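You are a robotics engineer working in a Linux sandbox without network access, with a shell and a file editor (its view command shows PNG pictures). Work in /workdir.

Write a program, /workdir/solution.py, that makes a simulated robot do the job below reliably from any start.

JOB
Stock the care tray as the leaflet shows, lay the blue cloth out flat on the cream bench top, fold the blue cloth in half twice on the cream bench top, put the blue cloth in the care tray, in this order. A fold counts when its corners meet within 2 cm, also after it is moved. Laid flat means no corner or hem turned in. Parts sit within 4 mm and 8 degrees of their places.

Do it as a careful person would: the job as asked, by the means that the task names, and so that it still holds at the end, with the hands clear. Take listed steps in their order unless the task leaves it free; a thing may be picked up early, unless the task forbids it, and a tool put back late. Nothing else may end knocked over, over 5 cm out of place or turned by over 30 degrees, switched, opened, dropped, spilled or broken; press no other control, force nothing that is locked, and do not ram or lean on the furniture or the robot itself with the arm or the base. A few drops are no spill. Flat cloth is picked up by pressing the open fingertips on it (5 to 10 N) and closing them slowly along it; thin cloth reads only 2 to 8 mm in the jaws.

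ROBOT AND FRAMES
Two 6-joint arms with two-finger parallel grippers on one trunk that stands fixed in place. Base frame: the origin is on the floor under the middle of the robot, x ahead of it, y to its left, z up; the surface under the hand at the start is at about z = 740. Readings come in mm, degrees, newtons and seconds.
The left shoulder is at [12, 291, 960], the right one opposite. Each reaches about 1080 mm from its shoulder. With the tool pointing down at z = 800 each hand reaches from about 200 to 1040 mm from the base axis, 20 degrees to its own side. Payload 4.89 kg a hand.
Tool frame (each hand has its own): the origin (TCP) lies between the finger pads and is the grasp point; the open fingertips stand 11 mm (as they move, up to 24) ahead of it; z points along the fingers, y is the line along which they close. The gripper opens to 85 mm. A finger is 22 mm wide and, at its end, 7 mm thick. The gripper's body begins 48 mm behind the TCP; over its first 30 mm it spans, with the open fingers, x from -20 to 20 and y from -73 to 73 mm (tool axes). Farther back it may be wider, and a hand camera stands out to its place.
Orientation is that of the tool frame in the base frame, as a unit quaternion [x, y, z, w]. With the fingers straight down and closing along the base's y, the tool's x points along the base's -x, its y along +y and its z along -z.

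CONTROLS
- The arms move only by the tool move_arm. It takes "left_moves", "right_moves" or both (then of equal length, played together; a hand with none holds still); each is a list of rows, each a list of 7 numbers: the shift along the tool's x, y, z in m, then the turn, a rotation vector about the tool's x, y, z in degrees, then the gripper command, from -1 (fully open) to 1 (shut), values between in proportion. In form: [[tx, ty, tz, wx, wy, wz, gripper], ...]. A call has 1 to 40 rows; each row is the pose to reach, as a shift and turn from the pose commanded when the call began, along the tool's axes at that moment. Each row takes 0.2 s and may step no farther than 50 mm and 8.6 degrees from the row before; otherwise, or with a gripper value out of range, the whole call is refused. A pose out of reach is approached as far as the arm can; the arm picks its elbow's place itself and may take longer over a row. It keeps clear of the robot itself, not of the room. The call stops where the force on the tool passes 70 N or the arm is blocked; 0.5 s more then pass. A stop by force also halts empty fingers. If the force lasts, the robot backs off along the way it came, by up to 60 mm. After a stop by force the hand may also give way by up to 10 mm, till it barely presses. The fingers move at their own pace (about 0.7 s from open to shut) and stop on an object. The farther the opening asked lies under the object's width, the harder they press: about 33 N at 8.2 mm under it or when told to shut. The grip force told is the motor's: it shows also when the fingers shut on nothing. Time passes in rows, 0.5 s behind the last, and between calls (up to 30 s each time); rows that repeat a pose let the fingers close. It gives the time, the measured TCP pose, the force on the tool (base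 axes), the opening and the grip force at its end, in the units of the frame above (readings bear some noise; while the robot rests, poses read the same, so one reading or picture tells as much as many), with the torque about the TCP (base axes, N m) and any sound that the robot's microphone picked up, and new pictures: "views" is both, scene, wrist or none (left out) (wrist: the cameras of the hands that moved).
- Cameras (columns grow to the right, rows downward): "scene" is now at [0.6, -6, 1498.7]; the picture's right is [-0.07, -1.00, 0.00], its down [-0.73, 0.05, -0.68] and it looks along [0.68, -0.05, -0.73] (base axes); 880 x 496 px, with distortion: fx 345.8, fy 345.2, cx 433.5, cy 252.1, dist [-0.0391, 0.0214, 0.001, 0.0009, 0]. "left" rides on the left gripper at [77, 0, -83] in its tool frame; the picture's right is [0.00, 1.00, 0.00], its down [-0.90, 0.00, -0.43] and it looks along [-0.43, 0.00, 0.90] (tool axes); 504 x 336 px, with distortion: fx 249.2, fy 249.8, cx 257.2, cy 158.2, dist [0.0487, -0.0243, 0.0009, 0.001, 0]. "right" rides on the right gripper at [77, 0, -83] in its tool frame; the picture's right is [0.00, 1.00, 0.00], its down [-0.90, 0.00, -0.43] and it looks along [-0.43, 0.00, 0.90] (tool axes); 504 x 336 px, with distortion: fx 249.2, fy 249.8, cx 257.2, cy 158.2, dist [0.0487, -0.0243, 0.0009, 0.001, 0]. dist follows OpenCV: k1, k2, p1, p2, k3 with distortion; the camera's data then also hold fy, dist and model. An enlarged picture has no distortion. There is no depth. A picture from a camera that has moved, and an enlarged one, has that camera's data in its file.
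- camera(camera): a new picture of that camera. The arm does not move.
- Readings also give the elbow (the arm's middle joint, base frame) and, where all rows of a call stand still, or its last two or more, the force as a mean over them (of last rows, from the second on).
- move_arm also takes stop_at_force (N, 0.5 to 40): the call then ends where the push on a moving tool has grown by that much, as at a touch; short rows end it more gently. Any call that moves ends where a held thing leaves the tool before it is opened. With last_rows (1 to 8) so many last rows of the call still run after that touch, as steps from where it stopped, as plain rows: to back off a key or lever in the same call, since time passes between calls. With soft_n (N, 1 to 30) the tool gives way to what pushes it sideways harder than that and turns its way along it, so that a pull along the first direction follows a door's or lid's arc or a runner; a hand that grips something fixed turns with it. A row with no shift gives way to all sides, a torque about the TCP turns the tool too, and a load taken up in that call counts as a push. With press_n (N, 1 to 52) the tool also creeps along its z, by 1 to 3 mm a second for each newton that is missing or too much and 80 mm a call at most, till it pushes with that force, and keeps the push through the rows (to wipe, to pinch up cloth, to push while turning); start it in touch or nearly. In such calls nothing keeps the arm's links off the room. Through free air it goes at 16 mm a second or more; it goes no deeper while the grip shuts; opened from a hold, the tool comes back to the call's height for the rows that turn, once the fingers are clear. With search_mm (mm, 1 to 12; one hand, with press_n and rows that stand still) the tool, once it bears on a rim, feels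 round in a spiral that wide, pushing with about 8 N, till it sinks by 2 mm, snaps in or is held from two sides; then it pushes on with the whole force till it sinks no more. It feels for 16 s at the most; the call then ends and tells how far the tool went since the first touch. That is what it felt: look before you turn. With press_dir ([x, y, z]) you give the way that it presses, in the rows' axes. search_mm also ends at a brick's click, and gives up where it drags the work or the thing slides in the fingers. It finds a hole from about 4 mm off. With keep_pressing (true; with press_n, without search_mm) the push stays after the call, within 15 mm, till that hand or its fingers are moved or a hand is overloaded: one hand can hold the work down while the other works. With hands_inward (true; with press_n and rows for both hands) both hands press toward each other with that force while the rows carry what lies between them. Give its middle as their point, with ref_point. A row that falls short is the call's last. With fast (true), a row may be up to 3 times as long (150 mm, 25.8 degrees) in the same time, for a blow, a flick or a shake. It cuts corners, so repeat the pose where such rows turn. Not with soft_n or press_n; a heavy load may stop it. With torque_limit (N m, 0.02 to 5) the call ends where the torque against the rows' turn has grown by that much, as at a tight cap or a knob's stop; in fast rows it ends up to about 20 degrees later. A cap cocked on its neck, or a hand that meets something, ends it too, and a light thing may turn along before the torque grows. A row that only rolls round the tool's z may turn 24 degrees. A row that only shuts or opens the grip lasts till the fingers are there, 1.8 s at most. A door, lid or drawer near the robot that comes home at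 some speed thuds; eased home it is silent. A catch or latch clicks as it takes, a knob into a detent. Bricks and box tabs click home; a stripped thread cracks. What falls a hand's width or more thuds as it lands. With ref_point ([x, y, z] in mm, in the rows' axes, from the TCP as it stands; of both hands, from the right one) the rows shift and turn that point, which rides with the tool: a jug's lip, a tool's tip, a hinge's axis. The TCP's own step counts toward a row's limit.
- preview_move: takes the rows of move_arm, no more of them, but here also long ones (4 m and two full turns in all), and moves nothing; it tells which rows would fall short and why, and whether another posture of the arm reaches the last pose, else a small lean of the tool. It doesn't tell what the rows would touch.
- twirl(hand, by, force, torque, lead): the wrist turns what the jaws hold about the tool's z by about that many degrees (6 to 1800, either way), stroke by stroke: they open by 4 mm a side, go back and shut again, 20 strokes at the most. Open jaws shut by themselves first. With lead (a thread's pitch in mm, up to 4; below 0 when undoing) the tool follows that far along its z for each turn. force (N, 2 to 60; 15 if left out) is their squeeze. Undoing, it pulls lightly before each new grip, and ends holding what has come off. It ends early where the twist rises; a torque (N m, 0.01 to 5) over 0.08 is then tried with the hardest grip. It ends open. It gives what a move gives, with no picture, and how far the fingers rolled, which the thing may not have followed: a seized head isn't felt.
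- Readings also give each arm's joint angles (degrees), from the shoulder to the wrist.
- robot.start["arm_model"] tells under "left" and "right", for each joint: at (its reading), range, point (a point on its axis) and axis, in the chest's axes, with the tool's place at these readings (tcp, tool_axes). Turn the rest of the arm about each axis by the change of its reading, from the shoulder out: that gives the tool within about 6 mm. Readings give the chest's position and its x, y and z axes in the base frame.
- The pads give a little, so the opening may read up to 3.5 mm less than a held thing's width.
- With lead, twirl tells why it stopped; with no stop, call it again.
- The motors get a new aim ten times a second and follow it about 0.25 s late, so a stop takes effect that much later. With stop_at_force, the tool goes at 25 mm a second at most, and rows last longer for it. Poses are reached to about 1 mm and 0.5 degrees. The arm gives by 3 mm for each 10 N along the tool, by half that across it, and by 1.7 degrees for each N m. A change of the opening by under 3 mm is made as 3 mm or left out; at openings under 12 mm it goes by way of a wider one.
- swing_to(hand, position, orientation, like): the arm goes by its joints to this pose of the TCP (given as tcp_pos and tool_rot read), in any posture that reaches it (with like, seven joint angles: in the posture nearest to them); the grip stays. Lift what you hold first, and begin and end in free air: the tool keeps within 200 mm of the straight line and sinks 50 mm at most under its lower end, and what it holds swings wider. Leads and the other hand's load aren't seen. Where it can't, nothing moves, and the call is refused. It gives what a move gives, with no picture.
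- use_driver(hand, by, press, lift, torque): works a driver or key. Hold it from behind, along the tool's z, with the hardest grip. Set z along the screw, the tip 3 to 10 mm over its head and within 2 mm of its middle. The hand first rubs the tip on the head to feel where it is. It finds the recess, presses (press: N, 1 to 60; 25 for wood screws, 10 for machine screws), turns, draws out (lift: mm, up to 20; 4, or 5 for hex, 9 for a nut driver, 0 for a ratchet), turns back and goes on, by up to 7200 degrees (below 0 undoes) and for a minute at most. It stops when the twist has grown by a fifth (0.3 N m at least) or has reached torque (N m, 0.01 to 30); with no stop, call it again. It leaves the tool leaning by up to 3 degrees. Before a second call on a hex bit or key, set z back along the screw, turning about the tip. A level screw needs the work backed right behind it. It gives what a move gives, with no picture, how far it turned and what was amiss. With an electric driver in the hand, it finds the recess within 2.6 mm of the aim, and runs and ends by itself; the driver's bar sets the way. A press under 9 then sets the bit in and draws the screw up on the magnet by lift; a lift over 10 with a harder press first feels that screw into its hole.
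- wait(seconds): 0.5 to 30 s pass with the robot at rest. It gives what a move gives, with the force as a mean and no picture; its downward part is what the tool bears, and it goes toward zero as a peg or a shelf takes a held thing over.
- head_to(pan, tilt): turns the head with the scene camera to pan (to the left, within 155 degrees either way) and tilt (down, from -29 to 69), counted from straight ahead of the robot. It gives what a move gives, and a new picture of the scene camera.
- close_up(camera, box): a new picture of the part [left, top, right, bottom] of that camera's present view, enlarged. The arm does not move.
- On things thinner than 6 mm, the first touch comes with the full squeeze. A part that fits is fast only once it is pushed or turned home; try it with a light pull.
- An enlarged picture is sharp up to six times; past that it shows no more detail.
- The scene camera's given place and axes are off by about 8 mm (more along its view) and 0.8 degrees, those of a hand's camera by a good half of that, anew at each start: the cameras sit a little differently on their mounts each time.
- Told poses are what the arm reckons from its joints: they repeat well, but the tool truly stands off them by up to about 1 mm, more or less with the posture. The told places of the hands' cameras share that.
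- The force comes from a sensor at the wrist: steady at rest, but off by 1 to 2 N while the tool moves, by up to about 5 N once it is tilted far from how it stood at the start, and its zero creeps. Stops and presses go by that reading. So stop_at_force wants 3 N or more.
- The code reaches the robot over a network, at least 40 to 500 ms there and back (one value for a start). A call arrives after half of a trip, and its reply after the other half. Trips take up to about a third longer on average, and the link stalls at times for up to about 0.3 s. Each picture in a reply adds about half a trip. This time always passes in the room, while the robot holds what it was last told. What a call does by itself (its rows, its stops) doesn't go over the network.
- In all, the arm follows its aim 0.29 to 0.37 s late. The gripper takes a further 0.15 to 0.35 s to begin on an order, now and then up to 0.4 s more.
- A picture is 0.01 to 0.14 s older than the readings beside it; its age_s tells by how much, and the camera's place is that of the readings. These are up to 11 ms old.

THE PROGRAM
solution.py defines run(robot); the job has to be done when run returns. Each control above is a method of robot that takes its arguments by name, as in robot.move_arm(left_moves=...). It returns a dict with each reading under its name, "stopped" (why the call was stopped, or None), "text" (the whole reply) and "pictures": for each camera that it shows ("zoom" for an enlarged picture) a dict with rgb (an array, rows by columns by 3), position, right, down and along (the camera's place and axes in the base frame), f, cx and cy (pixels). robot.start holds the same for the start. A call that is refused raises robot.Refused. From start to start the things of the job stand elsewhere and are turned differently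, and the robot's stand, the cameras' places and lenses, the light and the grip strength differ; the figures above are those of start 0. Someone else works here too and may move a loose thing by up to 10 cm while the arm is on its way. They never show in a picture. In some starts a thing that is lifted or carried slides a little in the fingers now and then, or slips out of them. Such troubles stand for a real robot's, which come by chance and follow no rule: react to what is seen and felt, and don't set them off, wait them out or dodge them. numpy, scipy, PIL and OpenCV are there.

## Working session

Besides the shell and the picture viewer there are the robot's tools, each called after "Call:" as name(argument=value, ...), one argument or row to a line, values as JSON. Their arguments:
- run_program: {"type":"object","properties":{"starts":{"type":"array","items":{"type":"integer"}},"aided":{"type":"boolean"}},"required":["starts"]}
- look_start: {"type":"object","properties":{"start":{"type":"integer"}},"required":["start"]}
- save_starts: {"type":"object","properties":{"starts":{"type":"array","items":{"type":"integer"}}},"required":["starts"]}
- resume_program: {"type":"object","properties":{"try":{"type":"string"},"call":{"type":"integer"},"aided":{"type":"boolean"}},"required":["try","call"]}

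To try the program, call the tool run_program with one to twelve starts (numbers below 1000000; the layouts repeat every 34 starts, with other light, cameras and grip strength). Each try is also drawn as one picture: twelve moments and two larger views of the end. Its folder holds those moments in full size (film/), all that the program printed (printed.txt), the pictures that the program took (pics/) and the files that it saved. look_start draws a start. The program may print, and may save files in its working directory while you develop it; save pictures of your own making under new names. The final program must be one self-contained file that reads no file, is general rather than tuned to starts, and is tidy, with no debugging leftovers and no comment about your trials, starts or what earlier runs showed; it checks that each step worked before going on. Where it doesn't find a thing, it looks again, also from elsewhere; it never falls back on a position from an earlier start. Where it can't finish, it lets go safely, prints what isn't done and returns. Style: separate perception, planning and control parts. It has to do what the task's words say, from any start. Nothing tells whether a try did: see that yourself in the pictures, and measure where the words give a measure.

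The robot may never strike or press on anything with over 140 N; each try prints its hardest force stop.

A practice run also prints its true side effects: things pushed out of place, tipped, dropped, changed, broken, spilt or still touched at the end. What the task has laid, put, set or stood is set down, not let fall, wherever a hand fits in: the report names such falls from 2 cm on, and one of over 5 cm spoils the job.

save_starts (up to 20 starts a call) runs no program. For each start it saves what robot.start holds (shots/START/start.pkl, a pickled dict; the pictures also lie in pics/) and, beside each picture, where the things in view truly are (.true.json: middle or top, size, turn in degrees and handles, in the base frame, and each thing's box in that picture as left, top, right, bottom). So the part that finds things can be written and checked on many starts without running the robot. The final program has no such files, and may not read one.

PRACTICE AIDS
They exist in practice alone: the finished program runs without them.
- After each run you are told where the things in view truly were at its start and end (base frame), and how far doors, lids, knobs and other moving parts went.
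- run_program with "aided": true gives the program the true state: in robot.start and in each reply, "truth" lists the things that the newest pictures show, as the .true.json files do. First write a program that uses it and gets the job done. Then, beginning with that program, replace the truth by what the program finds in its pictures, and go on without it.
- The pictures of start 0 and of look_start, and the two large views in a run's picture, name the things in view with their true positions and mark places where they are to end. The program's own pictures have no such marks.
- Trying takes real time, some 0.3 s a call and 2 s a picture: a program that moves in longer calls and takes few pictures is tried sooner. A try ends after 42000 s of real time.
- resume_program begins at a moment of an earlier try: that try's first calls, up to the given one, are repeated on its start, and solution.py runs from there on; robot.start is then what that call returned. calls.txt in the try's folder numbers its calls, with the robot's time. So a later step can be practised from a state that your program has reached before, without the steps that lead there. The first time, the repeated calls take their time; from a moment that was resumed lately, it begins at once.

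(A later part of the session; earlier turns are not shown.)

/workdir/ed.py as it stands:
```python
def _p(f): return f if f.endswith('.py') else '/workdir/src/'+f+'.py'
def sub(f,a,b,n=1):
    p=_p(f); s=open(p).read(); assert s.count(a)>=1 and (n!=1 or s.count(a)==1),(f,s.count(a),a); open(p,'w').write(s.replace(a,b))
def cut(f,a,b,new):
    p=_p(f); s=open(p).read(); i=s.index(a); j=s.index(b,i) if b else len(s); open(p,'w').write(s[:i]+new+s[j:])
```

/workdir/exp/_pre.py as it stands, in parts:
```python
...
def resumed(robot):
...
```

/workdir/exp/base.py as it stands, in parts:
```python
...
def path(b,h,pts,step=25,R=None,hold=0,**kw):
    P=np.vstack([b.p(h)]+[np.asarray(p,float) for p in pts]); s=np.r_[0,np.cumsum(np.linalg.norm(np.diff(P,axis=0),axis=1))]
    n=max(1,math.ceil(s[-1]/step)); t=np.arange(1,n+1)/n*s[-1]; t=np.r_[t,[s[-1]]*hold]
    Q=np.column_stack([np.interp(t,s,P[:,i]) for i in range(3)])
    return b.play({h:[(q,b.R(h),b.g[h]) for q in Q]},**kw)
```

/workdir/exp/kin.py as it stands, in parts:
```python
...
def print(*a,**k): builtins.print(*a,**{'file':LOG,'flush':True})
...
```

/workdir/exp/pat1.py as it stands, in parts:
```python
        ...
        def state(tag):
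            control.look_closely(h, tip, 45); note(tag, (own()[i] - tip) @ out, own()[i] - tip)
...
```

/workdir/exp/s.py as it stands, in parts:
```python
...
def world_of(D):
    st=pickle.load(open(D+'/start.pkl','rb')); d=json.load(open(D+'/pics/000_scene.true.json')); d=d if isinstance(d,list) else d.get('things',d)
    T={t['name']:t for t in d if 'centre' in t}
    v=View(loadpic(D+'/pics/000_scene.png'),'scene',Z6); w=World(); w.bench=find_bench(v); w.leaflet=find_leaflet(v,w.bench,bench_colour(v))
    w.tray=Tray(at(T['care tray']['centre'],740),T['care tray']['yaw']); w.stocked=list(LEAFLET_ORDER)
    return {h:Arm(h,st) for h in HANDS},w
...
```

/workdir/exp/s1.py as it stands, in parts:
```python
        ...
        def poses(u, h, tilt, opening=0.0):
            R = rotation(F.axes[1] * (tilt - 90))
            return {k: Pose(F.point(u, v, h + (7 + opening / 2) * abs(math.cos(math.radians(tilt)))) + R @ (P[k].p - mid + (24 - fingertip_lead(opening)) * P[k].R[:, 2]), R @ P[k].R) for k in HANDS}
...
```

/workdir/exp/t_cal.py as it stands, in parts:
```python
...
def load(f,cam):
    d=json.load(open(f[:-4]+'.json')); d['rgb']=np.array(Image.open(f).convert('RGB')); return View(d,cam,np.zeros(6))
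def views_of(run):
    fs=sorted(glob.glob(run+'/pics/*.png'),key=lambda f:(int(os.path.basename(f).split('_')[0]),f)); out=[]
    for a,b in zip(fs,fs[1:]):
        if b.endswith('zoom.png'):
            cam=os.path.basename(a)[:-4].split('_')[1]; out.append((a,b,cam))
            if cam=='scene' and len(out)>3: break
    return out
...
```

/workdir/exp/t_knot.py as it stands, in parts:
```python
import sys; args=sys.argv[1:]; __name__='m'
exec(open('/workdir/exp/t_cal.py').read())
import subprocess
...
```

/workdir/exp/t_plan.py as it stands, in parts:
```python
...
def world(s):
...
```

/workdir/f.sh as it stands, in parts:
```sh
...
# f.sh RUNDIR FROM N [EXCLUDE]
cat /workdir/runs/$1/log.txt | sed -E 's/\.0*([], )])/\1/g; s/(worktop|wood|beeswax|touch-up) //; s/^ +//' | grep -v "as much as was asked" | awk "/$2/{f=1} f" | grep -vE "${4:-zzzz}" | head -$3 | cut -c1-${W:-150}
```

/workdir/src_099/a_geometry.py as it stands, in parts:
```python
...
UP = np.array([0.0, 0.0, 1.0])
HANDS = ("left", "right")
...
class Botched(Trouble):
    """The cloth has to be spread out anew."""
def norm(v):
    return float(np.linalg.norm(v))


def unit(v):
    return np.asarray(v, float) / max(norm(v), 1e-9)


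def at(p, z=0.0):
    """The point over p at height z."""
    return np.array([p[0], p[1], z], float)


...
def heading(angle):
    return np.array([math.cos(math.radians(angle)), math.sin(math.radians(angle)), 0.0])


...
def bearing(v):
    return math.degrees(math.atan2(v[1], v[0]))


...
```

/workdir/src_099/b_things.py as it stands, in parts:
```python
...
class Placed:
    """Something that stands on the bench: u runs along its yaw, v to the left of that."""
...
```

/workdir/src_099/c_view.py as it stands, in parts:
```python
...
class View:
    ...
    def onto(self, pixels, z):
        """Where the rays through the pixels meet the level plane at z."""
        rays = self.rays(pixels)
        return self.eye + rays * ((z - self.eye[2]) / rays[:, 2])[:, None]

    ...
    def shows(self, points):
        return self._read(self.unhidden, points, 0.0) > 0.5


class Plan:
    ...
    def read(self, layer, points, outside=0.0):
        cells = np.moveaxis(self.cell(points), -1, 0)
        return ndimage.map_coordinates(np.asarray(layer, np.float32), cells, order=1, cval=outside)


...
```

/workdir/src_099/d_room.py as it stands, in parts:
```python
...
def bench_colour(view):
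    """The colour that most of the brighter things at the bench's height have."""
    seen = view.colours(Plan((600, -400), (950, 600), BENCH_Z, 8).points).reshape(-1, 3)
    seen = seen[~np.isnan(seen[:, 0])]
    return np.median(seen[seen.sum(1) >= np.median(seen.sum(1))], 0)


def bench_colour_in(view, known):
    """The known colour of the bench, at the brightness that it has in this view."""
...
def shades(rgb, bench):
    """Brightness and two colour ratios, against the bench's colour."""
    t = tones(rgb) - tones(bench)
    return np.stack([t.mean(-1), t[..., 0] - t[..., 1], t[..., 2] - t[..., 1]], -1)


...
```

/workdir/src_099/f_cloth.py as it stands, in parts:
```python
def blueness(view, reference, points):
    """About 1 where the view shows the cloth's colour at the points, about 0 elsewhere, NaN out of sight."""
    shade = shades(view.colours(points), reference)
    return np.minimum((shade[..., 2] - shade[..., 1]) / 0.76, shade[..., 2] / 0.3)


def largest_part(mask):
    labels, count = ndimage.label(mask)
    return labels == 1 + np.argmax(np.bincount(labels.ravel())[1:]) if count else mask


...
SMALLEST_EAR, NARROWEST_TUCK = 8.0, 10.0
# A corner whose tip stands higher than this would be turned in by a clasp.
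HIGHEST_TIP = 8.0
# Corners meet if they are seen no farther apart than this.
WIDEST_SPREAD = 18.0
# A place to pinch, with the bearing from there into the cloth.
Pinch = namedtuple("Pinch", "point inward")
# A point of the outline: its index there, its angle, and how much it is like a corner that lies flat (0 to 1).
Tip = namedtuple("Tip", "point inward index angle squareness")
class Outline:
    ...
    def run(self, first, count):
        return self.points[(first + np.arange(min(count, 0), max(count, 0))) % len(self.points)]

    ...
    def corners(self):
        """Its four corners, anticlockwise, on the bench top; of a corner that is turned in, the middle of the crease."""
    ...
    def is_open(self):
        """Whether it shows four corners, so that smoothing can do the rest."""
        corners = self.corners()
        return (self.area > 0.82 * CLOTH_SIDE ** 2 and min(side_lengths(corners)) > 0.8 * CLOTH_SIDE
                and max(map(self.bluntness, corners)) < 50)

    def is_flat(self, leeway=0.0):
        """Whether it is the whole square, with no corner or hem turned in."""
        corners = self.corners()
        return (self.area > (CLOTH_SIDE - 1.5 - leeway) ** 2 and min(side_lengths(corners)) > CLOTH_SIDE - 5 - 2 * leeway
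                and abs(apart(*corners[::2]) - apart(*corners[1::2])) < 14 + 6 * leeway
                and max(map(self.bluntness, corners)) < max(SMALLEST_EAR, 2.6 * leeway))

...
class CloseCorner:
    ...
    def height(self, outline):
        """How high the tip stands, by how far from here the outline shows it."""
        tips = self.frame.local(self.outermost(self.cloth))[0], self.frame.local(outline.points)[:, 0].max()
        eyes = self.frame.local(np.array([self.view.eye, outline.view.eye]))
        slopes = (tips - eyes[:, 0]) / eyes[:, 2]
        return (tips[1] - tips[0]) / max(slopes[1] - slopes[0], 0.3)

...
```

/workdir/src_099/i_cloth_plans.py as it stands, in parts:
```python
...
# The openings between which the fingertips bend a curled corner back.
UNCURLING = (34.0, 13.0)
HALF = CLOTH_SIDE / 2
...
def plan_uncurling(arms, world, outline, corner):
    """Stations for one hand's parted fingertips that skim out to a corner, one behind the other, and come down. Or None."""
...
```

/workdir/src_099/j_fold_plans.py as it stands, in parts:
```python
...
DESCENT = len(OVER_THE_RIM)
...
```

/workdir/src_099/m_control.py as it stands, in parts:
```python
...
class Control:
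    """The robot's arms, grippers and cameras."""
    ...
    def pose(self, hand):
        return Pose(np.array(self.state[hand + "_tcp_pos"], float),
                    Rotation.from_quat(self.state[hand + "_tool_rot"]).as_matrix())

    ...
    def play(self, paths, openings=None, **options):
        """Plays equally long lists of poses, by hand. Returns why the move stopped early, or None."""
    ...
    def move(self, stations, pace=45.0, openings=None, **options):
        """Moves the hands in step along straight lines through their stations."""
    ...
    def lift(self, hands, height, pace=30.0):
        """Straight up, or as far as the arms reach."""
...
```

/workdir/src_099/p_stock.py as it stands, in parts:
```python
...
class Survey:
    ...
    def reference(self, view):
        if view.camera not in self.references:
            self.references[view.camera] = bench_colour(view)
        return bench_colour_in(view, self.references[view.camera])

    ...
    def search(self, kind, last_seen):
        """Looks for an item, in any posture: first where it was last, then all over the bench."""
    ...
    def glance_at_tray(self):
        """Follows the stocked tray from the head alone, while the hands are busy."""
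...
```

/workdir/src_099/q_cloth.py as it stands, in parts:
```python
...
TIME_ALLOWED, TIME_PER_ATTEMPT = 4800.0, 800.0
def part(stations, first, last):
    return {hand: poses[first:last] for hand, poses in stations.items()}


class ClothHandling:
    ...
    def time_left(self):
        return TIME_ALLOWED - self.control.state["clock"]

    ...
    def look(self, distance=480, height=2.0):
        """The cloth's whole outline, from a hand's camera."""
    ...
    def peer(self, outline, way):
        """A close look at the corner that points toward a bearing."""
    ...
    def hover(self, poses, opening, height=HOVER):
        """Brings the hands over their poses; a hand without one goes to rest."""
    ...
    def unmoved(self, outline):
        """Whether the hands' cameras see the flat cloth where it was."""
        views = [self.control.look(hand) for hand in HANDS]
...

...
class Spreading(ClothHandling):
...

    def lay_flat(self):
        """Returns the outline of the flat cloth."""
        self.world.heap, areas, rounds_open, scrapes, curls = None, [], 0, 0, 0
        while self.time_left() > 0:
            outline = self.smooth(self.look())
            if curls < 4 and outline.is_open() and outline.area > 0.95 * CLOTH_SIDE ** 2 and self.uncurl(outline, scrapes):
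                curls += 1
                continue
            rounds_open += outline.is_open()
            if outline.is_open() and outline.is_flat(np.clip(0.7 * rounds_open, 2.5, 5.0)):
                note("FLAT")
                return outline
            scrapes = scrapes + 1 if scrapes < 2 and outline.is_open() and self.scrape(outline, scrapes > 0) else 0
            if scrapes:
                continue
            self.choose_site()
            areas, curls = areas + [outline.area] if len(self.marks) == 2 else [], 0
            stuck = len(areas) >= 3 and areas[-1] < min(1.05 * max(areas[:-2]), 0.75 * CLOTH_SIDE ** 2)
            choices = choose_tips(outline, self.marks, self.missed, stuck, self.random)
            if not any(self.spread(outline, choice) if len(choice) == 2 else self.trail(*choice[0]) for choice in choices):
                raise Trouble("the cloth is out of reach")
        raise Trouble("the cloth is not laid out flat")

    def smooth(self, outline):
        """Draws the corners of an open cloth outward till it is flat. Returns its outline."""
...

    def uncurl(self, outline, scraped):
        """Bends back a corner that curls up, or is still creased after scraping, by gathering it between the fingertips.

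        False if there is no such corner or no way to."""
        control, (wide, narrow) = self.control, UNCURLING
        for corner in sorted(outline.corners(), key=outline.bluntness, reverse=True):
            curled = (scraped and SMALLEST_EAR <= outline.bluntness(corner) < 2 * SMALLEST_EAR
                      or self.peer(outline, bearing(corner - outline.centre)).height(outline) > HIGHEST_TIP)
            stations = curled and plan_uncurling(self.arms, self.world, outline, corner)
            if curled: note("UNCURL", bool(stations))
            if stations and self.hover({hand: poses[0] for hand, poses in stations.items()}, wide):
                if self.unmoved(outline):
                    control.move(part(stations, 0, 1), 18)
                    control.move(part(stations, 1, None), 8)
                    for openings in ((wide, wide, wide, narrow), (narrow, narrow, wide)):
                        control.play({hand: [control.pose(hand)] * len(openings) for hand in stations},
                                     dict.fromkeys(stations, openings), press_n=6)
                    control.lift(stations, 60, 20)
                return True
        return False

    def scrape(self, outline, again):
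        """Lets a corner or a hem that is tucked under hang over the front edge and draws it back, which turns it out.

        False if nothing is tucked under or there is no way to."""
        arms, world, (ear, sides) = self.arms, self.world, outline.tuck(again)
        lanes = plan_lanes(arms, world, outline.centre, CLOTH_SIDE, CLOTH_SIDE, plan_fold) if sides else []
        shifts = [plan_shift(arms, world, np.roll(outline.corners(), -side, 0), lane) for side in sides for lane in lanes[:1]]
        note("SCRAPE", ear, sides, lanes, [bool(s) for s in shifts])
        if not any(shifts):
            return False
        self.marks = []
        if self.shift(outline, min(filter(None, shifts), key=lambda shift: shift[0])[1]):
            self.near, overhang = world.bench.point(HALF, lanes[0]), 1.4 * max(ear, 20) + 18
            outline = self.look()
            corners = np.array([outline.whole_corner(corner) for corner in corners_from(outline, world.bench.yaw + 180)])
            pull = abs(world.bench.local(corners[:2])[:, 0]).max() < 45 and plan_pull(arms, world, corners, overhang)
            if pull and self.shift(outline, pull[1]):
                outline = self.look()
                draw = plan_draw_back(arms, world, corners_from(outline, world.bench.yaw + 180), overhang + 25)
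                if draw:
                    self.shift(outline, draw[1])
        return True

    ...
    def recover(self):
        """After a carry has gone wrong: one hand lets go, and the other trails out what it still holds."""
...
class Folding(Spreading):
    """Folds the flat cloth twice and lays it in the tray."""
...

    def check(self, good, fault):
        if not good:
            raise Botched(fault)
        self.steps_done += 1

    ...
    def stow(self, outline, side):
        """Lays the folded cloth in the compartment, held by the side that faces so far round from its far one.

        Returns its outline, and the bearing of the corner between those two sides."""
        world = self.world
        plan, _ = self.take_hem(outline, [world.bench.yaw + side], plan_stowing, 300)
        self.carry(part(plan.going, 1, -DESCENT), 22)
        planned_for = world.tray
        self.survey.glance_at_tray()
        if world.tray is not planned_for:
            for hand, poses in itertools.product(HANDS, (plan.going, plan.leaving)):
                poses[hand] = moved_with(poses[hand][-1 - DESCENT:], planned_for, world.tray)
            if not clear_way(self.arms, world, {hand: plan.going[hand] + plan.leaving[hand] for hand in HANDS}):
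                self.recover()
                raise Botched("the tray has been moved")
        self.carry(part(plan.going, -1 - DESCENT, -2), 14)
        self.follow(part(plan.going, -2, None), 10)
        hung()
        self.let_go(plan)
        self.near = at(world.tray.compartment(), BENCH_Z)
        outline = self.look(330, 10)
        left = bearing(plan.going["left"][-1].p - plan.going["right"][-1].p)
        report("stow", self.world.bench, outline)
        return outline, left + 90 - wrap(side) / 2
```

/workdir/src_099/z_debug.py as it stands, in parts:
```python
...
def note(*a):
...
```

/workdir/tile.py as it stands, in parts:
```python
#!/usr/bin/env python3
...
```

View /workdir/v/a.png

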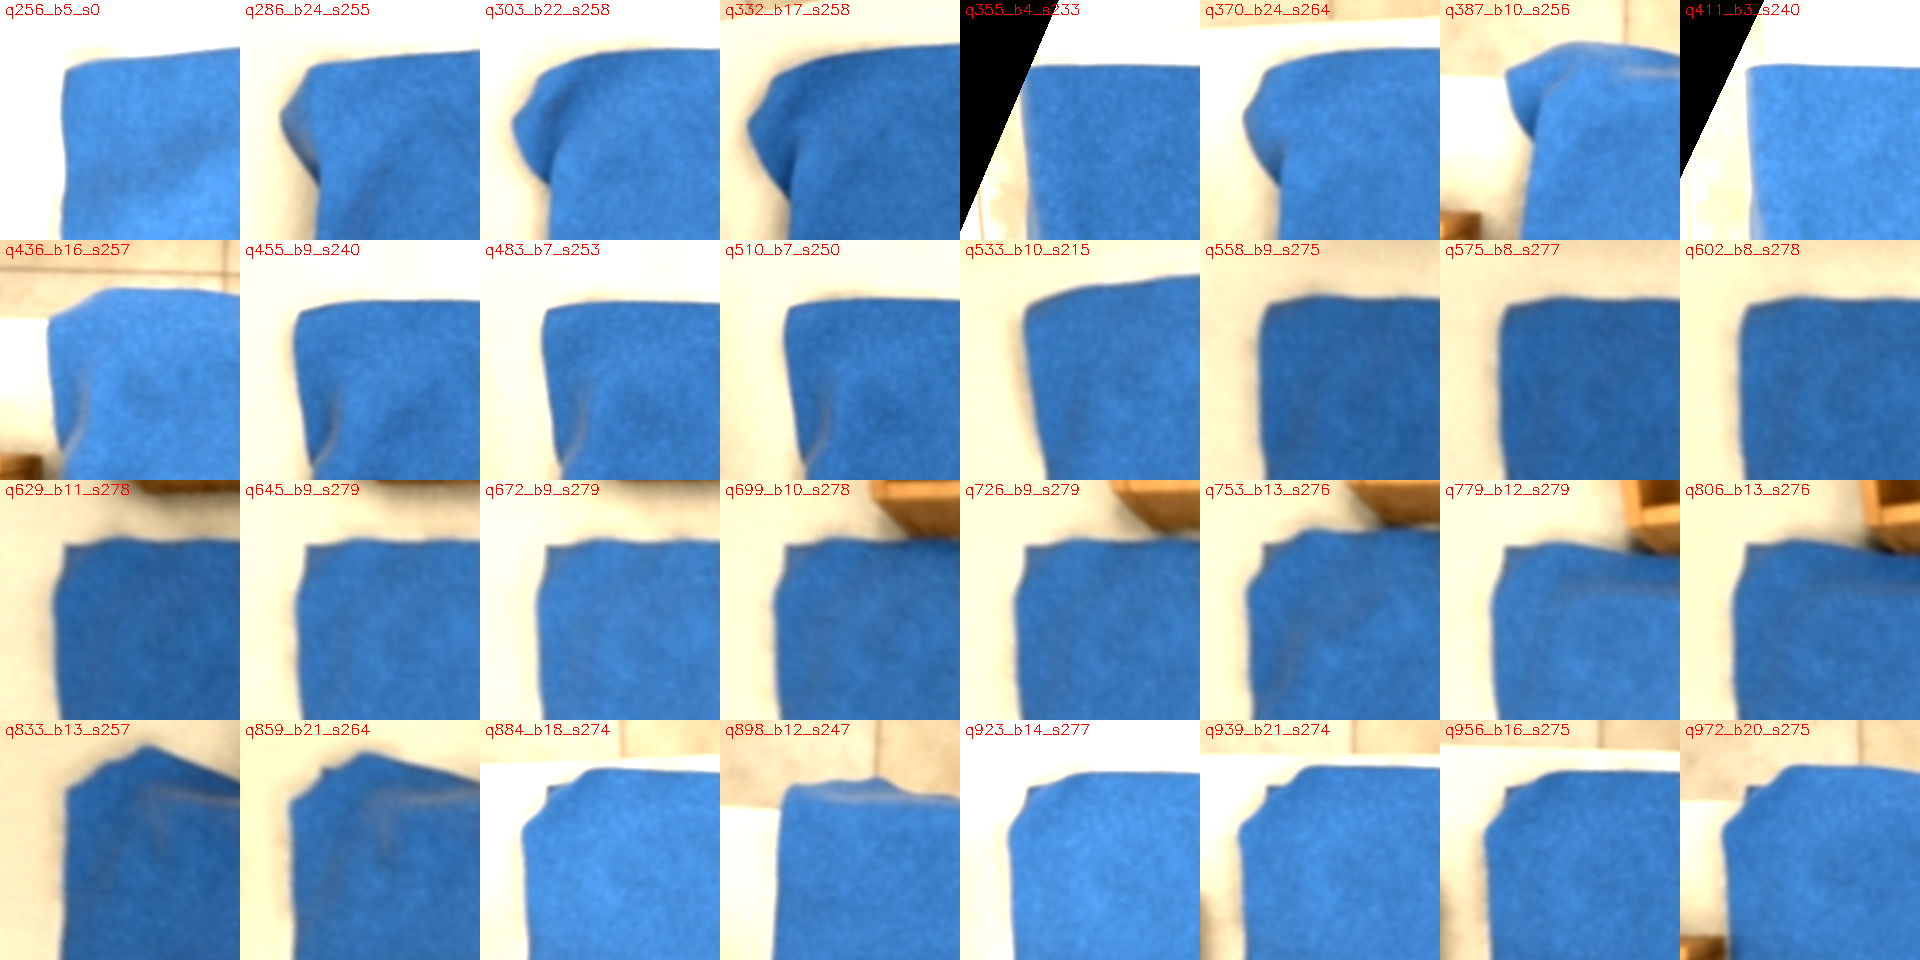

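```bash
cd /workdir && cat > exp/t_hang.py <<'E'
import sys; __name__='m'
exec(open('/workdir/exp/t_cal.py').read())
import subprocess
num=lambda f:int(os.path.basename(f).split('_')[0]); out=[]
for r in sorted(glob.glob('runs/09[1569]_*'))+glob.glob('runs/093_start11[23]')+glob.glob('runs/086_start85'):
    fs=sorted(glob.glob(r+'/pics/*.png'),key=num)
    for a,b,c,f in zip(fs,fs[1:],fs[2:],fs[3:]):
        if f.endswith('scene.png') and num(f)>330 and (c.endswith('right.png') and b.endswith('left.png') or c.endswith('left.png') and b.endswith('right.png')):
            v=load(f,'scene'); s=shades(v.rgb,bench_colour(v)); m=(s[...,2]-s[...,1]>0.5)&(s[...,0]<-0.4); m[300:]=0; m[:,:280]=0; m[:,600:]=0
            m=largest_part(ndimage.binary_opening(m,iterations=4))
            if not m.any(): continue
            y,x=map(int,np.argwhere(m).mean(0)); y=max(y,60)
            n='v/q%s_%d.png'%(r[5:].replace('start',''),num(f)); cv2.imwrite(n,cv2.resize(v.rgb[y-60:y+50,x-55:x+55,::-1],None,fx=1.6,fy=1.6,interpolation=cv2.INTER_CUBIC).clip(0,255).astype(np.uint8)); out.append(n)
print(len(out)); subprocess.run(['python3','tile.py','v/a.png','11','176']+out)
E
python3 exp/t_hang.py; rm -f v/q*.png
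```

```text
50
```

View /workdir/v/a.png

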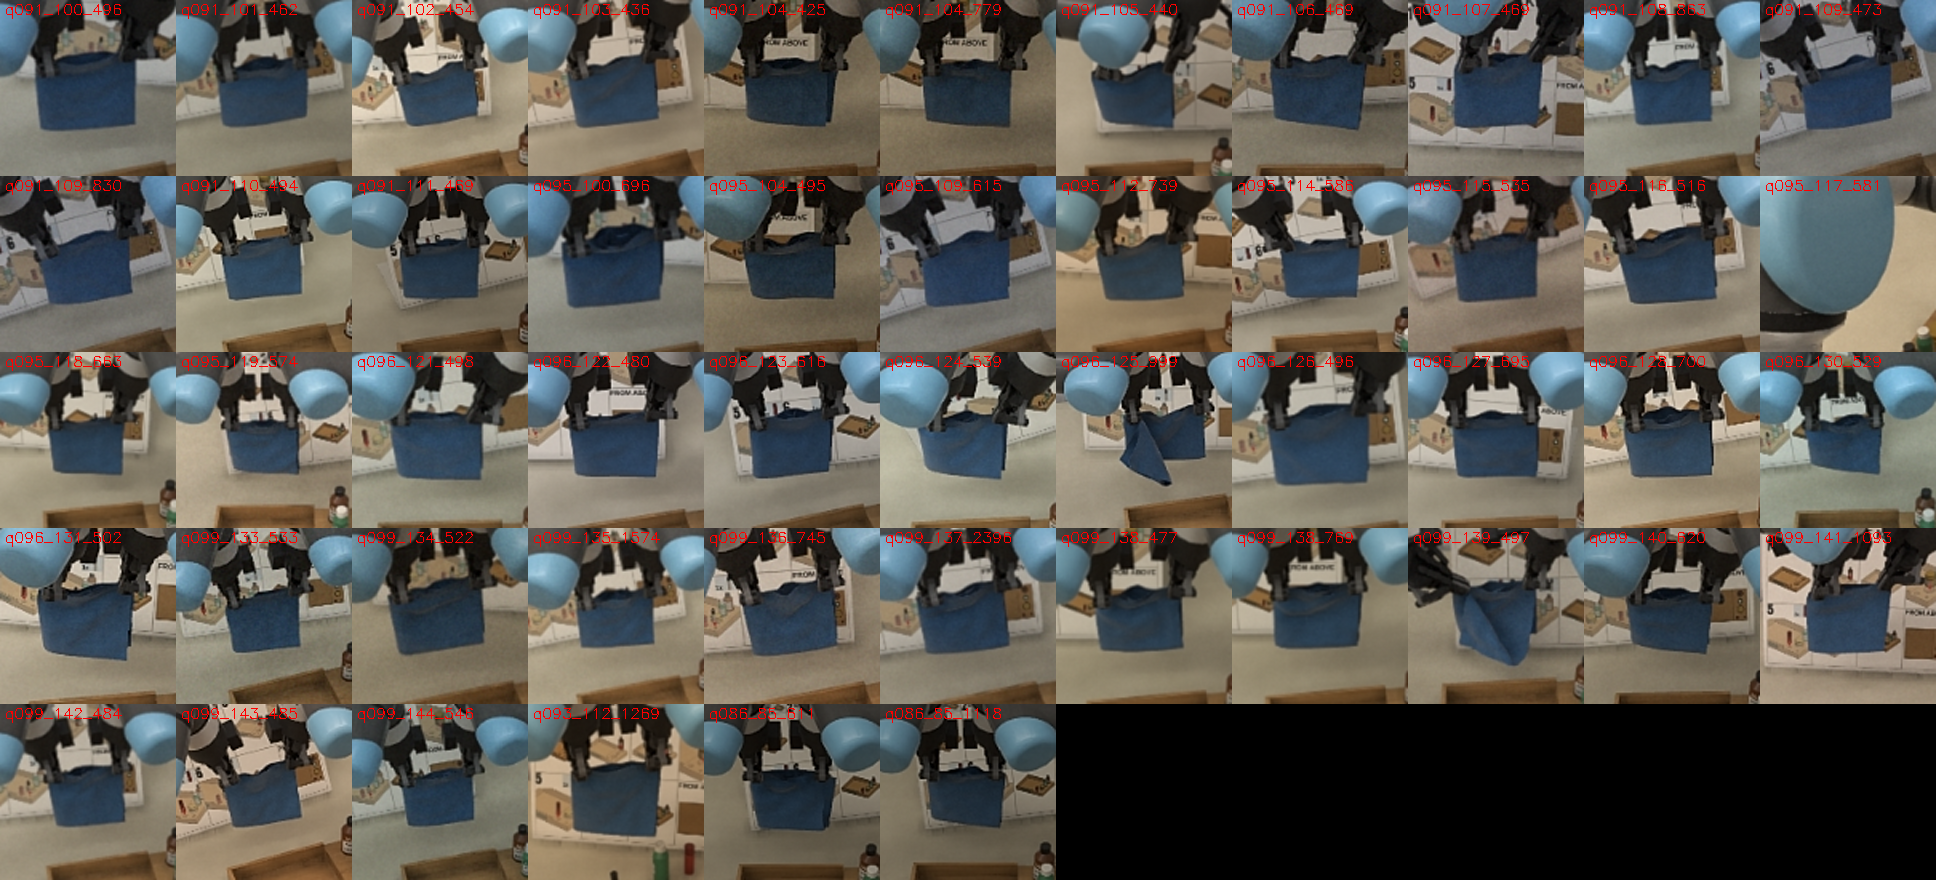

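```bash
cd /workdir && grep -B6 -A1 "GAP fold 25" runs/096_start125/log.txt | sed -E 's/\.0*([], )])/\1/g' | cut -c1-170; python3 - <<'E'
import glob,re,numpy as np
out=[]
for f in sorted(glob.glob('runs/0[89][0-9]_*/log.txt')):
    before=None
    for l in open(f):
        m=re.search(r'(\[\[.*\]\])',l)
        if ' drift ' in l and m: before=np.array(eval(m.group(1)))
        if re.search(r'#\d+ at ',l) and m and before is not None:
            a=np.array(eval(m.group(1))); lo=np.argsort(before[:,2])[:2]
            out.append((round(np.linalg.norm((a-before)[lo,:2],axis=1).max()),np.ptp(a[:,1])<100)); before=None
for k in(0,1): print(sorted(d for d,s in out if s==k))
E
```

```text
 1472 #887 clasped ((2.40 1.69) (2 3.65)) [[271,61,7],[-18,62,12],[-17,62,12],[269,55,11]]
 1476 #889 PIC 889 drift [-1,2,0] [[271,61,6],[193,57,94],[194,57,90],[269,56,10]]
 1476 #890 PIC 890 drift [-3,4.5,0] [[271,61,6],[193,57,94],[194,57,90],[269,56,10]]
 1478 #892 down [[276,61,4],[254,59,30],[255,60,27],[275,56,11]]
 1490 #898 TRUE 0.28 [[806,62,741],[826,52,752],[827,53,744],[808,57,741]]
 1490 #898 edge 5 [529.8,129.1,740] -0.01
 1490 #898 GAP fold 25 [0,3,2,1] [[2,-5,0],[21,-9,3],[20,-10,11]] sil [151,152,152,153] [143,158,150,153] 7.06
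 1490 #898 at [[276,61,1],[296,51,12],[297,52,4],[278,56,1]]
[2, 3, 3, 4, 4, 4, 4, 5, 5, 5, 5, 6, 6, 6, 6, 7, 7, 7, 7, 7, 7, 8, 8, 8, 9, 9, 9, 9, 9, 10, 10, 10, 11, 12, 12, 14, 14, 31]
[1, 2, 2, 2, 2, 3, 3, 4, 4, 4, 5, 5, 5, 5, 5, 7, 7, 7, 8, 8, 8, 9, 9, 9, 9, 11, 11, 12, 12, 13, 13, 14, 16, 26, 32]
```

```bash
cd /workdir && python3 - <<'E'
import glob,os,subprocess,json,shutil
num=lambda f:int(os.path.basename(f).split('_')[0]); out=[]
for s in(135,138,141):
    fs=[f for f in sorted(glob.glob('runs/099_start%d/pics/*.png'%s),key=num) if num(f)>230]
    z=[json.load(open(f[:-4]+'.json'))['position'][2] for f in fs]
    for i in range(len(fs)-5):
        drift=fs[i].endswith('left.png') and fs[i+1].endswith('right.png') and fs[i-1].endswith('right.png') and fs[i-2].endswith('left.png')
        if drift or fs[i].endswith('scene.png'):
            j=i+3 if drift else i+2; sel=[fs[j]]
            while j+2<len(fs) and fs[j+2].endswith('zoom.png') and z[j+2]<1000: j+=2; sel.append(fs[j])
            for f in sel:
                n='v/q%d_%d.png'%(s,num(f)); shutil.copy(f,n); out.append(n)
print(len(out)); subprocess.run(['python3','tile.py','v/a.png','9','215']+out)
E
rm -f v/q*.png
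```

```text
40
```

View /workdir/v/a.png

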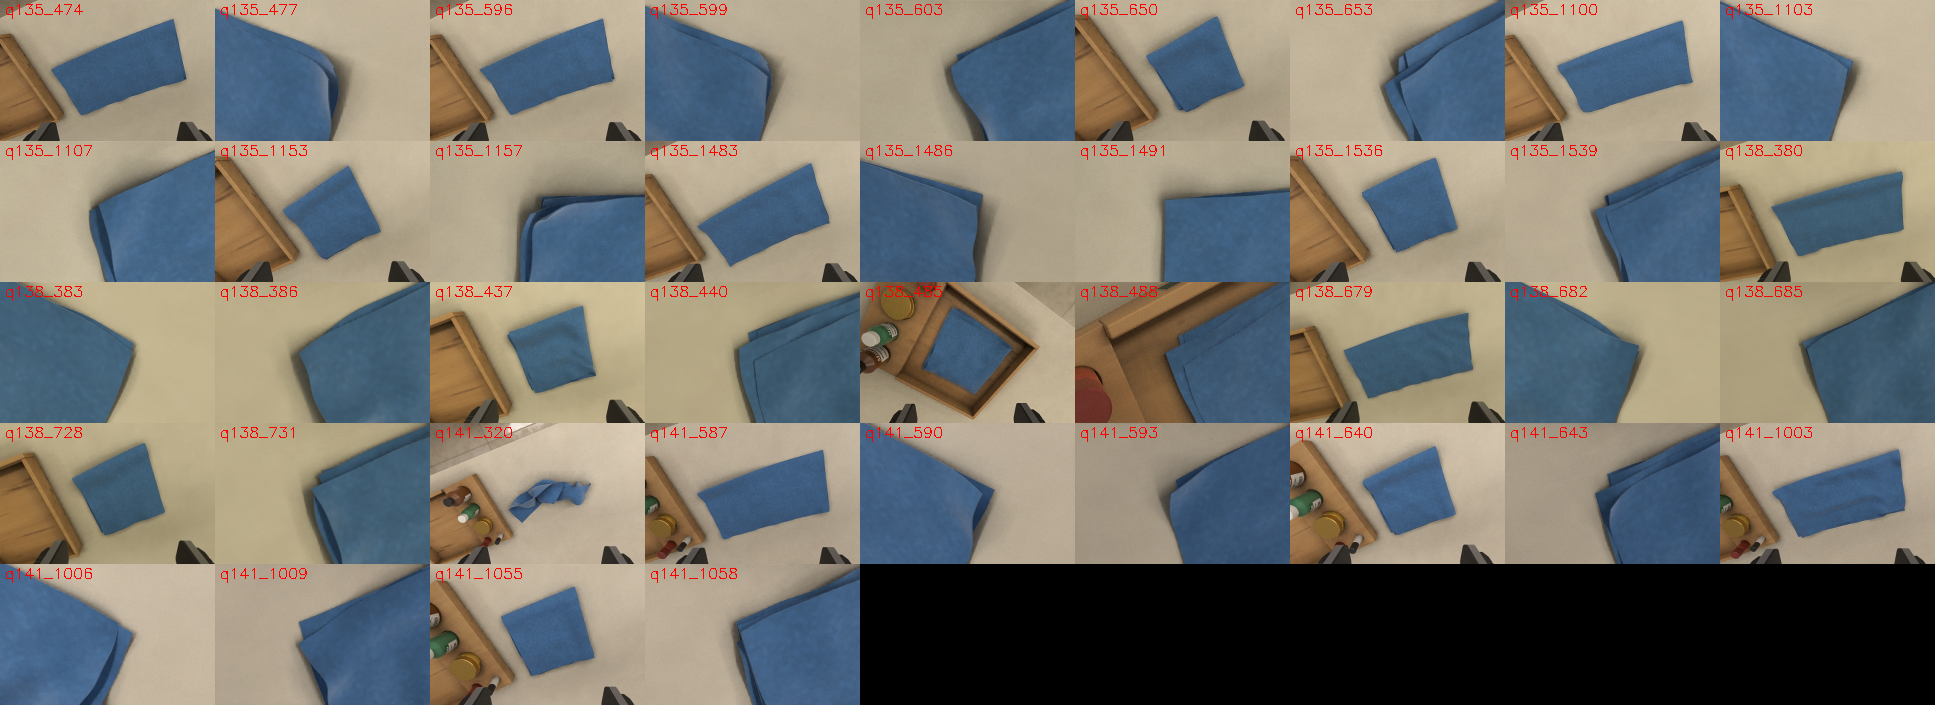

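```bash
cd /workdir && python3 - <<'E'
from ed import *
sub('src/i_cloth_plans.py','UNCURLING = (34.0, 13.0)','UNCURLING = (34.0, 16.0)')
cut('src/q_cloth.py','    def lay_flat(self','            scrapes = scrapes + 1 if','''    def lay_flat(self):
        """Returns the outline of the flat cloth. Handling creases it, so less is asked of it with each round."""
        self.world.heap, areas, leeway, scrapes, uncurled = None, [], 2.5, 0, False
        while self.time_left() > 0:
            outline = self.smooth(self.look())
            if outline.is_open():
                if not uncurled and outline.is_flat(WIDEST_LEEWAY) and self.uncurl(outline):
                    uncurled = True
                    continue
                if outline.is_flat(leeway):
                    note("FLAT")
                    return outline
                leeway = min(leeway + 1, WIDEST_LEEWAY)
''')
sub('src/q_cloth.py','areas, curls = areas + [outline.area] if len(self.marks) == 2 else [], 0','areas, uncurled = areas + [outline.area] if len(self.marks) == 2 else [], False')
cut('src/q_cloth.py','    def uncurl(self','    def scrape(self','''    def uncurl(self, outline):
        """Bends back the corners that curl up, by gathering them a little between the fingertips. False if none does."""
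        control, (wide, narrow) = self.control, UNCURLING
        curled = [corner for corner in outline.corners()
                  if self.peer(outline, bearing(corner - outline.centre)).height(outline) > HIGHEST_TIP]
        for corner in curled:
            stations = plan_uncurling(self.arms, self.world, outline, corner)
            note("UNCURL", bool(stations))
            if stations and self.hover({hand: poses[0] for hand, poses in stations.items()}, wide) and self.unmoved(outline):
                control.move(part(stations, 0, 1), 18)
                control.move(part(stations, 1, None), 8)
                for openings in ((wide, wide, wide, narrow), (narrow, narrow, wide)):
                    control.play({hand: [control.pose(hand)] * len(openings) for hand in stations},
                                 dict.fromkeys(stations, openings), press_n=6)
                control.lift(stations, 60, 20)
        return bool(curled)

''')
sub('src/f_cloth.py','''# A corner whose tip stands''','''# The most by which a creased cloth that lies flat may seem narrower than it is.
WIDEST_LEEWAY = 5.0
# A corner whose tip stands''')
s=open('src/f_cloth.py').read()
s+='''

def sag_of(view, reference, frame):
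    """How far from straight the lower edge is of the folded cloth that hangs from the frame's v."""
    across, depths = np.arange(-54.0, 55, 3), np.arange(40.0, 240, 2)
    points = frame.centre + across[:, None, None] * frame.axes[1] - depths[:, None] * UP
    cloth = largest_part((np.nan_to_num(blueness(view, reference, points)) > 0.5) & view.shows(points))
    lengths = (cloth * depths).max(1)
    seen = (lengths > 80) & (view.shows(points) | (abs(depths - lengths[:, None]) > 10)).all(1)
    if seen.sum() < 20:
        return 0.0
    return float(np.ptp((lengths - np.polyval(np.polyfit(across[seen], lengths[seen], 1), across))[seen]))
'''
open('src/f_cloth.py','w').write(s)
sub('src/f_cloth.py','''WIDEST_SPREAD = 18.0
''','''WIDEST_SPREAD = 18.0
# A layer that hangs loose from the folded cloth makes its lower edge sag by more than this.
DEEPEST_SAG = 16.0
''')
sub('src/q_cloth.py','''        self.survey.glance_at_tray()
        if world.tray is not planned_for:''','''        self.survey.glance_at_tray()
        if not self.hangs_together(*(plan.going[hand][-1 - DESCENT].p for hand in ("left", "right"))):
            self.recover()
            raise Botched("a layer of it hangs loose")
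        if world.tray is not planned_for:''')
sub('src/q_cloth.py','''    def check(self, good, fault):''','''    def hangs_together(self, left, right):
        """Whether the head sees no loose layer on the folded cloth that hangs from these two points."""
        view, frame = self.control.look("scene"), Placed((left + right) / 2, bearing(left - right) - 90)
        note("SAG", sag_of(view, self.survey.reference(view), frame))
        return sag_of(view, self.survey.reference(view), frame) < DEEPEST_SAG

    def check(self, good, fault):''')
E
python3 final.py
python3 - <<'E'
s=open('/workdir/exp/t_hang.py').read()
s=s[:s.index("            y,x=map")]+'''            y,x=np.argwhere(m).mean(0); c=v.onto([x,y],880)[0]+UP*70
            ref=bench_colour_in(v,bench_colour(load(sorted(glob.glob(r+'/pics/*scene.png'),key=num)[0],'scene')))
            out.append((r[5:].replace('start',''),[round(sag_of(v,ref,Placed(c+(0,d,0),0))) for d in(-10,0,10)]))
print(' '.join('%s:%s'%(a,max(b)) if max(b)<10 else '%s:%s'%(a,b) for a,b in out))
'''
exec(s)
E
```

```text
unused globals []
hole undefined {'BLOCK_TOP'} unused set()
3176 lines; over 130: 0
091_100:[10, 3, 5] 091_101:8 091_102:7 091_103:3 091_104:[46, 10, 4] 091_104:[12, 4, 5] 091_105:[24, 19, 4] 091_106:[52, 4, 3] 091_107:3 091_108:3 091_109:6 091_109:6 091_110:4 091_111:4 095_100:[27, 5, 3] 095_104:5 095_109:4 095_112:7 095_114:3 095_115:4 095_116:3 095_117:[15, 17, 15] 095_118:7 095_119:[5, 6, 10] 096_121:[19, 3, 4] 096_122:[34, 3, 4] 096_123:[21, 3, 3] 096_124:[23, 19, 6] 096_125:[65, 68, 70] 096_126:4 096_127:3 096_128:6 096_130:[51, 6, 6] 096_131:[61, 4, 5] 099_133:4 099_134:[28, 2, 4] 099_135:5 099_136:5 099_137:5 099_138:6 099_138:9 099_139:[75, 62, 28] 099_140:[22, 5, 7] 099_141:3 099_142:8 099_143:7 099_144:8 093_112:4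 086_85:[14, 4, 3] 086_85:[19, 3, 3]
```

```bash
cd /workdir && python3 - <<'E'
from ed import *
sub('src/f_cloth.py','across, depths = np.arange(-54.0, 55, 3), np.arange(40.0, 240, 2)','across, depths = np.arange(-99.0, 100, 3), np.arange(40.0, 240, 2)')
sub('src/f_cloth.py','''    seen = (lengths > 80) & (view.shows(points) | (abs(depths - lengths[:, None]) > 10)).all(1)
''','''    hidden = (~view.shows(points) & (abs(depths - lengths[:, None]) < 10)).any(1)
    seen = ndimage.binary_erosion(lengths > 100, iterations=6) & ~hidden
''')
sub('src/f_cloth.py','DEEPEST_SAG = 16.0','DEEPEST_SAG = 18.0')
s=open('/workdir/exp/t_hang.py').read()
s=s[:s.index("            y,x=map")]+'''            y,x=np.argwhere(m).mean(0); c=v.onto([x,y],880)[0]+UP*70
            ref=bench_colour_in(v,bench_colour(load(sorted(glob.glob(r+'/pics/*scene.png'),key=num)[0],'scene')))
            out.append((r[5:].replace('start',''),[round(sag_of(v,ref,Placed(c+(0,d,0),0))) for d in(-10,0,10)]))
print(' '.join('%s'%(max(b)) if max(b)<10 else '%s:%s'%(a,b) for a,b in out))
'''
open('exp/t_sag.py','w').write(s)
E
python3 exp/t_sag.py; sed -n 255,351p src/i_cloth_plans.py
```

```text
3 6 6 3 4 5 3 3 3 3 6 6 4 5 3 5 3 5 2 3 3 095_117:[9, 12, 12] 4 6 3 3 3 5 0 3 3 3 3 3 3 4 3 4 4 5 3 099_139:[12, 15, 15] 5 5 3 4 6 4 3 3
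        low, high = sorted((beliefs[i], beliefs[j]))
        hem = np.interp(span, (200, 270, 300, 320), (0.3, 1, 1, 0)) * np.interp(bulge, (12, 40), (1, 0.5))
        hem *= 0.7 + 0.3 * min(tips[i].squareness, tips[j].squareness)
        rough = np.interp(span, (170, 250, 340, 370), (0, 1, 1, 0)) * np.interp(bulge, (15, 60), (1, 0.8))
        choices.append((high * (low * hem + 0.25 * (1 - low) * rough) * (0.3 if stale[i] and stale[j] else 1), (i, j)))
    if len(marks) == 1 and any(stale):
        head = stale.index(True)
        tail = max(tips, key=lambda tip: apart(tip.point, tips[head].point))
        # Hems near the tail of a trailed cloth lie beyond its side corners, which a pinch would crease.
        for tip in (outline.edge(tail.index + way * 80) for way in (1, -1)) if beliefs[head] > 0.9 else ():
            choices.append((np.interp(apart(tip.point, tips[head].point), (280, 330), (0.26, 0.36)), (head, len(tips))))
            tips, beliefs = tips + [tip], beliefs + [0.02]
    ranked = sorted(choices, key=lambda choice: -choice[0] * rng.uniform(0.93, 1.07) * 0.3 ** sum(
        apart(tips[i].point, place) < 30 for i in choice[1] for place in missed))
    others = [outline.edge(index) for index in rng.permutation(len(outline.points))[:12]]
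    others += [others[0]._replace(point=outline.centre)]
    return [[(tips[i], beliefs[i]) for i in chosen] for merit, chosen in ranked if merit > 0] + [[(tip, 0.02)] for tip in others]


def square_on(first, last):
    """The two other corners of the flat cloth that lies to the left of the hem from first to last."""
    hem = Placed((first + last) / 2, bearing(last - first))
    return hem.point(HALF, CLOTH_SIDE), hem.point(-HALF, CLOTH_SIDE)


def sliding_ways(arm, world, points):
    """Costs and poses for shut fingertips that slide through the points."""
    ways, far = [], max(points, key=lambda point: apart(point, arm.base))
    for turn in (0, 30, -30, 60, -60):
        pose = pinch_pose(arm, world, far, bearing(far - arm.base) + turn, 0.0)
        if pose:
            ways.append((strain(arm, pose) + 0.05 * apart(far, arm.base), [fingertips_at(point, pose.R) for point in points]))
    return sorted(ways, key=lambda way: way[0])[:2]


def plan_smoothing(arms, world, outline, side, pull):
    """Stations for two fingertips that draw the corners of one side out to a square and on by pull,
    and then skim out to their tips. Or None."""
    ears = [max(outline.bluntness(corner) - 2, 0) for corner in outline.corners()]
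    corners = [corner + ear * unit(outline.whole_corner(corner) - corner) for corner, ear in zip(outline.corners(), ears)]
    goals = square_on(corners[(side + 2) % 4], corners[(side + 3) % 4])
    outward = bearing(goals[1] - goals[0]) - 90
    lines = []
    for i, goal, way in zip((side, (side + 1) % 4), goals, (-1, 1)):
        tip = goal + heading(outward) * pull + heading(outward + 90 * way)
        if free_margin(world, tip) < 6:
            return None
        inward, depth = -heading(outward + 45 * way), max(25, 2 * ears[i] + 22)
        lines.append((corners[i] + inward * depth, tip + inward * depth, tip + inward * 6))
    options = []
    for order in (lines, lines[::-1]):
        for left, right in itertools.product(*(sliding_ways(arms[hand], world, line) for hand, line in zip(HANDS, order))):
            options.append((left[0] + right[0], {"left": left[1], "right": right[1]}))
    best = cheapest(arms, world, options)


def plan_uncurling(arms, world, outline, corner):
    """Stations for one hand's parted fingertips that skim out to a corner, one behind the other, and come down. Or None."""
    tip, options = outline.whole_corner(corner), []
    outward, run = bearing(tip - outline.centre), max(30, 2 * outline.bluntness(corner) + 12)
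    for hand, turn in itertools.product(HANDS, (90, -90)):
        pose = pinch_pose(arms[hand], world, tip - heading(outward) * 25, outward + turn, UNCURLING[0])
        if pose and free_margin(world, tip) > 0:
            poses = [Pose(pose.p - heading(outward) * back + UP * height, pose.R) for back, height in ((run, 6), (0, 6), (0, 2))]
            options.append((strain(arms[hand], pose), {hand: poses}))
    best = cheapest(arms, world, options)


def plan_peering(arms, world, tip, outward):
    """Hands and poses for a close look at a corner from a little beyond it, where the layers' edges show. The best first."""
    options, wanted = [], unit(UP + 0.33 * heading(outward))
    for hand, turn, *sight in itertools.product(HANDS, range(-120, 121, 30), (-24, -8), (-18, 0, 18)):
        arm = arms[hand]
        pose = arm.viewpoint(tip, 250, bearing(tip - arm.base) + turn, sight)
        if pose and world.clearance(arm.spheres(pose, FULL_OPENING)) > 20 and arm.own_gap(pose) > 10:
            ray = unit(pose.p + pose.R @ CAMERA_ON_TOOL - tip)
            options.append((norm(ray - wanted) + abs(turn) / 900 + apart(tip, arm.base) / 1500, hand, pose))
    return [option[1:] for option in sorted(options, key=lambda option: option[0])]


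def unsmoothed(corners, done):
    """For each corner, whether it belongs to none of the sides that face the bearings done."""
    return [all(abs(wrap(bearing(corner - corners.mean(0)) - each)) > 90 for each in done) for corner in corners]


def smoothing_order(corners, first, done):
    """The sides in the order in which to draw them. first: a place near the best one; done: bearings drawn so far."""
    def cost(side):
        a, b, c, d = rolled = np.roll(corners, -side, 0)
        slack = CLOTH_SIDE - min(apart(a, d), apart(b, c), 2 * apart(a, b) - CLOTH_SIDE)
        repeats = sum(abs(wrap(bearing(b - a) - 90 - each)) < 40 for each in done)
        return (25 * repeats - slack - 8 * sum(unsmoothed(rolled, done)[:2])
                - 25 * (first is not None and apart((a + b) / 2, first) < 80))

    return sorted(range(4), key=cost)
```

```bash
cd /workdir && python3 - <<'E'
from ed import *
cut('src/f_cloth.py','def sag_of(',None,'''def sag_of(view, reference, frame):
    """How far a part of the folded cloth that hangs from the frame's v reaches below the rest; 0 if it is seen edge on."""
    across, depths = np.arange(-99.0, 100, 3), np.arange(40.0, 240, 2)
    points = frame.centre + across[:, None, None] * frame.axes[1] - depths[:, None] * UP
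    cloth = largest_part((np.nan_to_num(blueness(view, reference, points)) > 0.5) & view.shows(points))
    lengths = (cloth * depths).max(1)
    seen = (lengths > 60) & (view.shows(points) | (abs(depths - lengths[:, None]) > 10)).all(1)
    if seen.sum() < 30 or abs(unit(at(frame.centre - view.eye)) @ frame.axes[0]) < 0.6:
        return 0.0
    return lengths[seen].max() - np.percentile(lengths[seen], 18)
''')
E
sed -i 's/max(b)<10/max(b)<17/' exp/t_sag.py; python3 exp/t_sag.py
```

```text
10 6 7 12 091_104:[27, 26, 25] 091_104:[25, 24, 23] 12 091_106:[26, 28, 28] 10 12 8 6 12 12 8 16 14 13 095_114:[19, 20, 20] 10 095_116:[22, 22, 23] 095_117:[91, 92, 88] 095_118:[20, 21, 20] 16 096_121:[18, 17, 17] 096_122:[18, 18, 18] 9 096_124:[26, 26, 27] 096_125:[62, 62, 62] 14 12 16 096_130:[34, 34, 34] 096_131:[24, 24, 24] 8 4 13 12 13 12 11 099_139:[44, 44, 44] 099_140:[28, 28, 26] 12 10 8 8 093_112:[29, 28, 29] 16 086_85:[26, 26, 26]
```

```bash
cd /workdir && python3 - <<'E'
from ed import *
cut('src/f_cloth.py','def sag_of(',None,'''def sag_of(view, reference, frame):
    """How far from straight the lower edge is of the folded cloth that hangs from the frame's v; 0 if it is hidden."""
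    across, depths = np.arange(-99.0, 100, 3), np.arange(40.0, 240, 2)
    points = frame.centre + across[:, None, None] * frame.axes[1] - depths[:, None] * UP
    cloth = largest_part((np.nan_to_num(blueness(view, reference, points)) > 0.5) & view.shows(points))
    lengths = (cloth * depths).max(1)
    hidden = (~view.shows(points) & (abs(depths - lengths[:, None]) < 10)).any(1)
    seen = ndimage.binary_erosion(lengths > 60, iterations=3) & ~hidden
    if seen.sum() < 20:
        return 0.0
    sags = (lengths - np.polyval(np.polyfit(across[seen], lengths[seen], 1), across))[seen]
    return sags.max() - np.percentile(sags, 8)
''')
E
sed -i 's/max(b)<17/max(b)<11/' exp/t_sag.py; python3 exp/t_sag.py
```

```text
4 5 6 2 7 5 4 3 3 2 5 5 3 4 3 4 3 6 2 3 3 095_117:[16, 19, 20] 3 6 3 3 2 6 096_125:[63, 63, 63] 3 3 3 5 3 3 4 4 4 5 5 4 099_139:[30, 26, 31] 5 4 3 5 5 4 6 3
```

```bash
cd /workdir && python3 - <<'E'
from ed import *
sub('src/f_cloth.py','DEEPEST_SAG = 18.0','DEEPEST_SAG = 15.0')
sub('src/f_cloth.py','''    if seen.sum() < 20:
        return 0.0
    sags''','''    if seen.sum() < 20 or abs(heading(bearing(frame.centre - view.eye)) @ frame.axes[0]) < 0.6:
        return 0.0
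    sags''')
sub('src/f_cloth.py','''from the frame's v; 0 if it is hidden."""''','''from the frame's v; 0 if it is not in sight."""''')
E
cat > exp/k2.py <<'E'
def run(robot):
  global TIME_ALLOWED
  try:
    rest = Control.rest; Control.rest = lambda *a: None
    control, survey = resumed(robot); Control.rest = rest; f = Folding(control, survey); TIME_ALLOWED = control.state["clock"] + 60
    control.asked = dict.fromkeys(HANDS, 0.0); survey.glance_at_tray()
    print(f.hangs_together(control.pose("left").p, control.pose("right").p))
    f.recover(); f.lay_flat()
  except Exception: print(traceback.format_exc()[-100:])
E
./res.sh k2 096_start121 >/dev/null; python3 - <<'E'
import glob,pickle
for f in sorted(glob.glob('/workdir/runs/*/cal.pkl')):
    s=int(f.split('start')[1].split('/')[0])
    if s%34==139%34: c=pickle.load(open(f,'rb')); print(f,[(p.round().tolist(),round(y)) for p,y in c[2]],len(c),c[-1] if len(c)>4 else '')
E
```

```text
Traceback (most recent call last):
  File "<stdin>", line 4, in <module>
IndexError: tuple index out of range
```

Call:
save_starts(
  starts=[139],
)

```text
shots/139: start.pkl, pics/000_scene.true.json, pics/000_right.true.json, pics/000_left.true.json
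```

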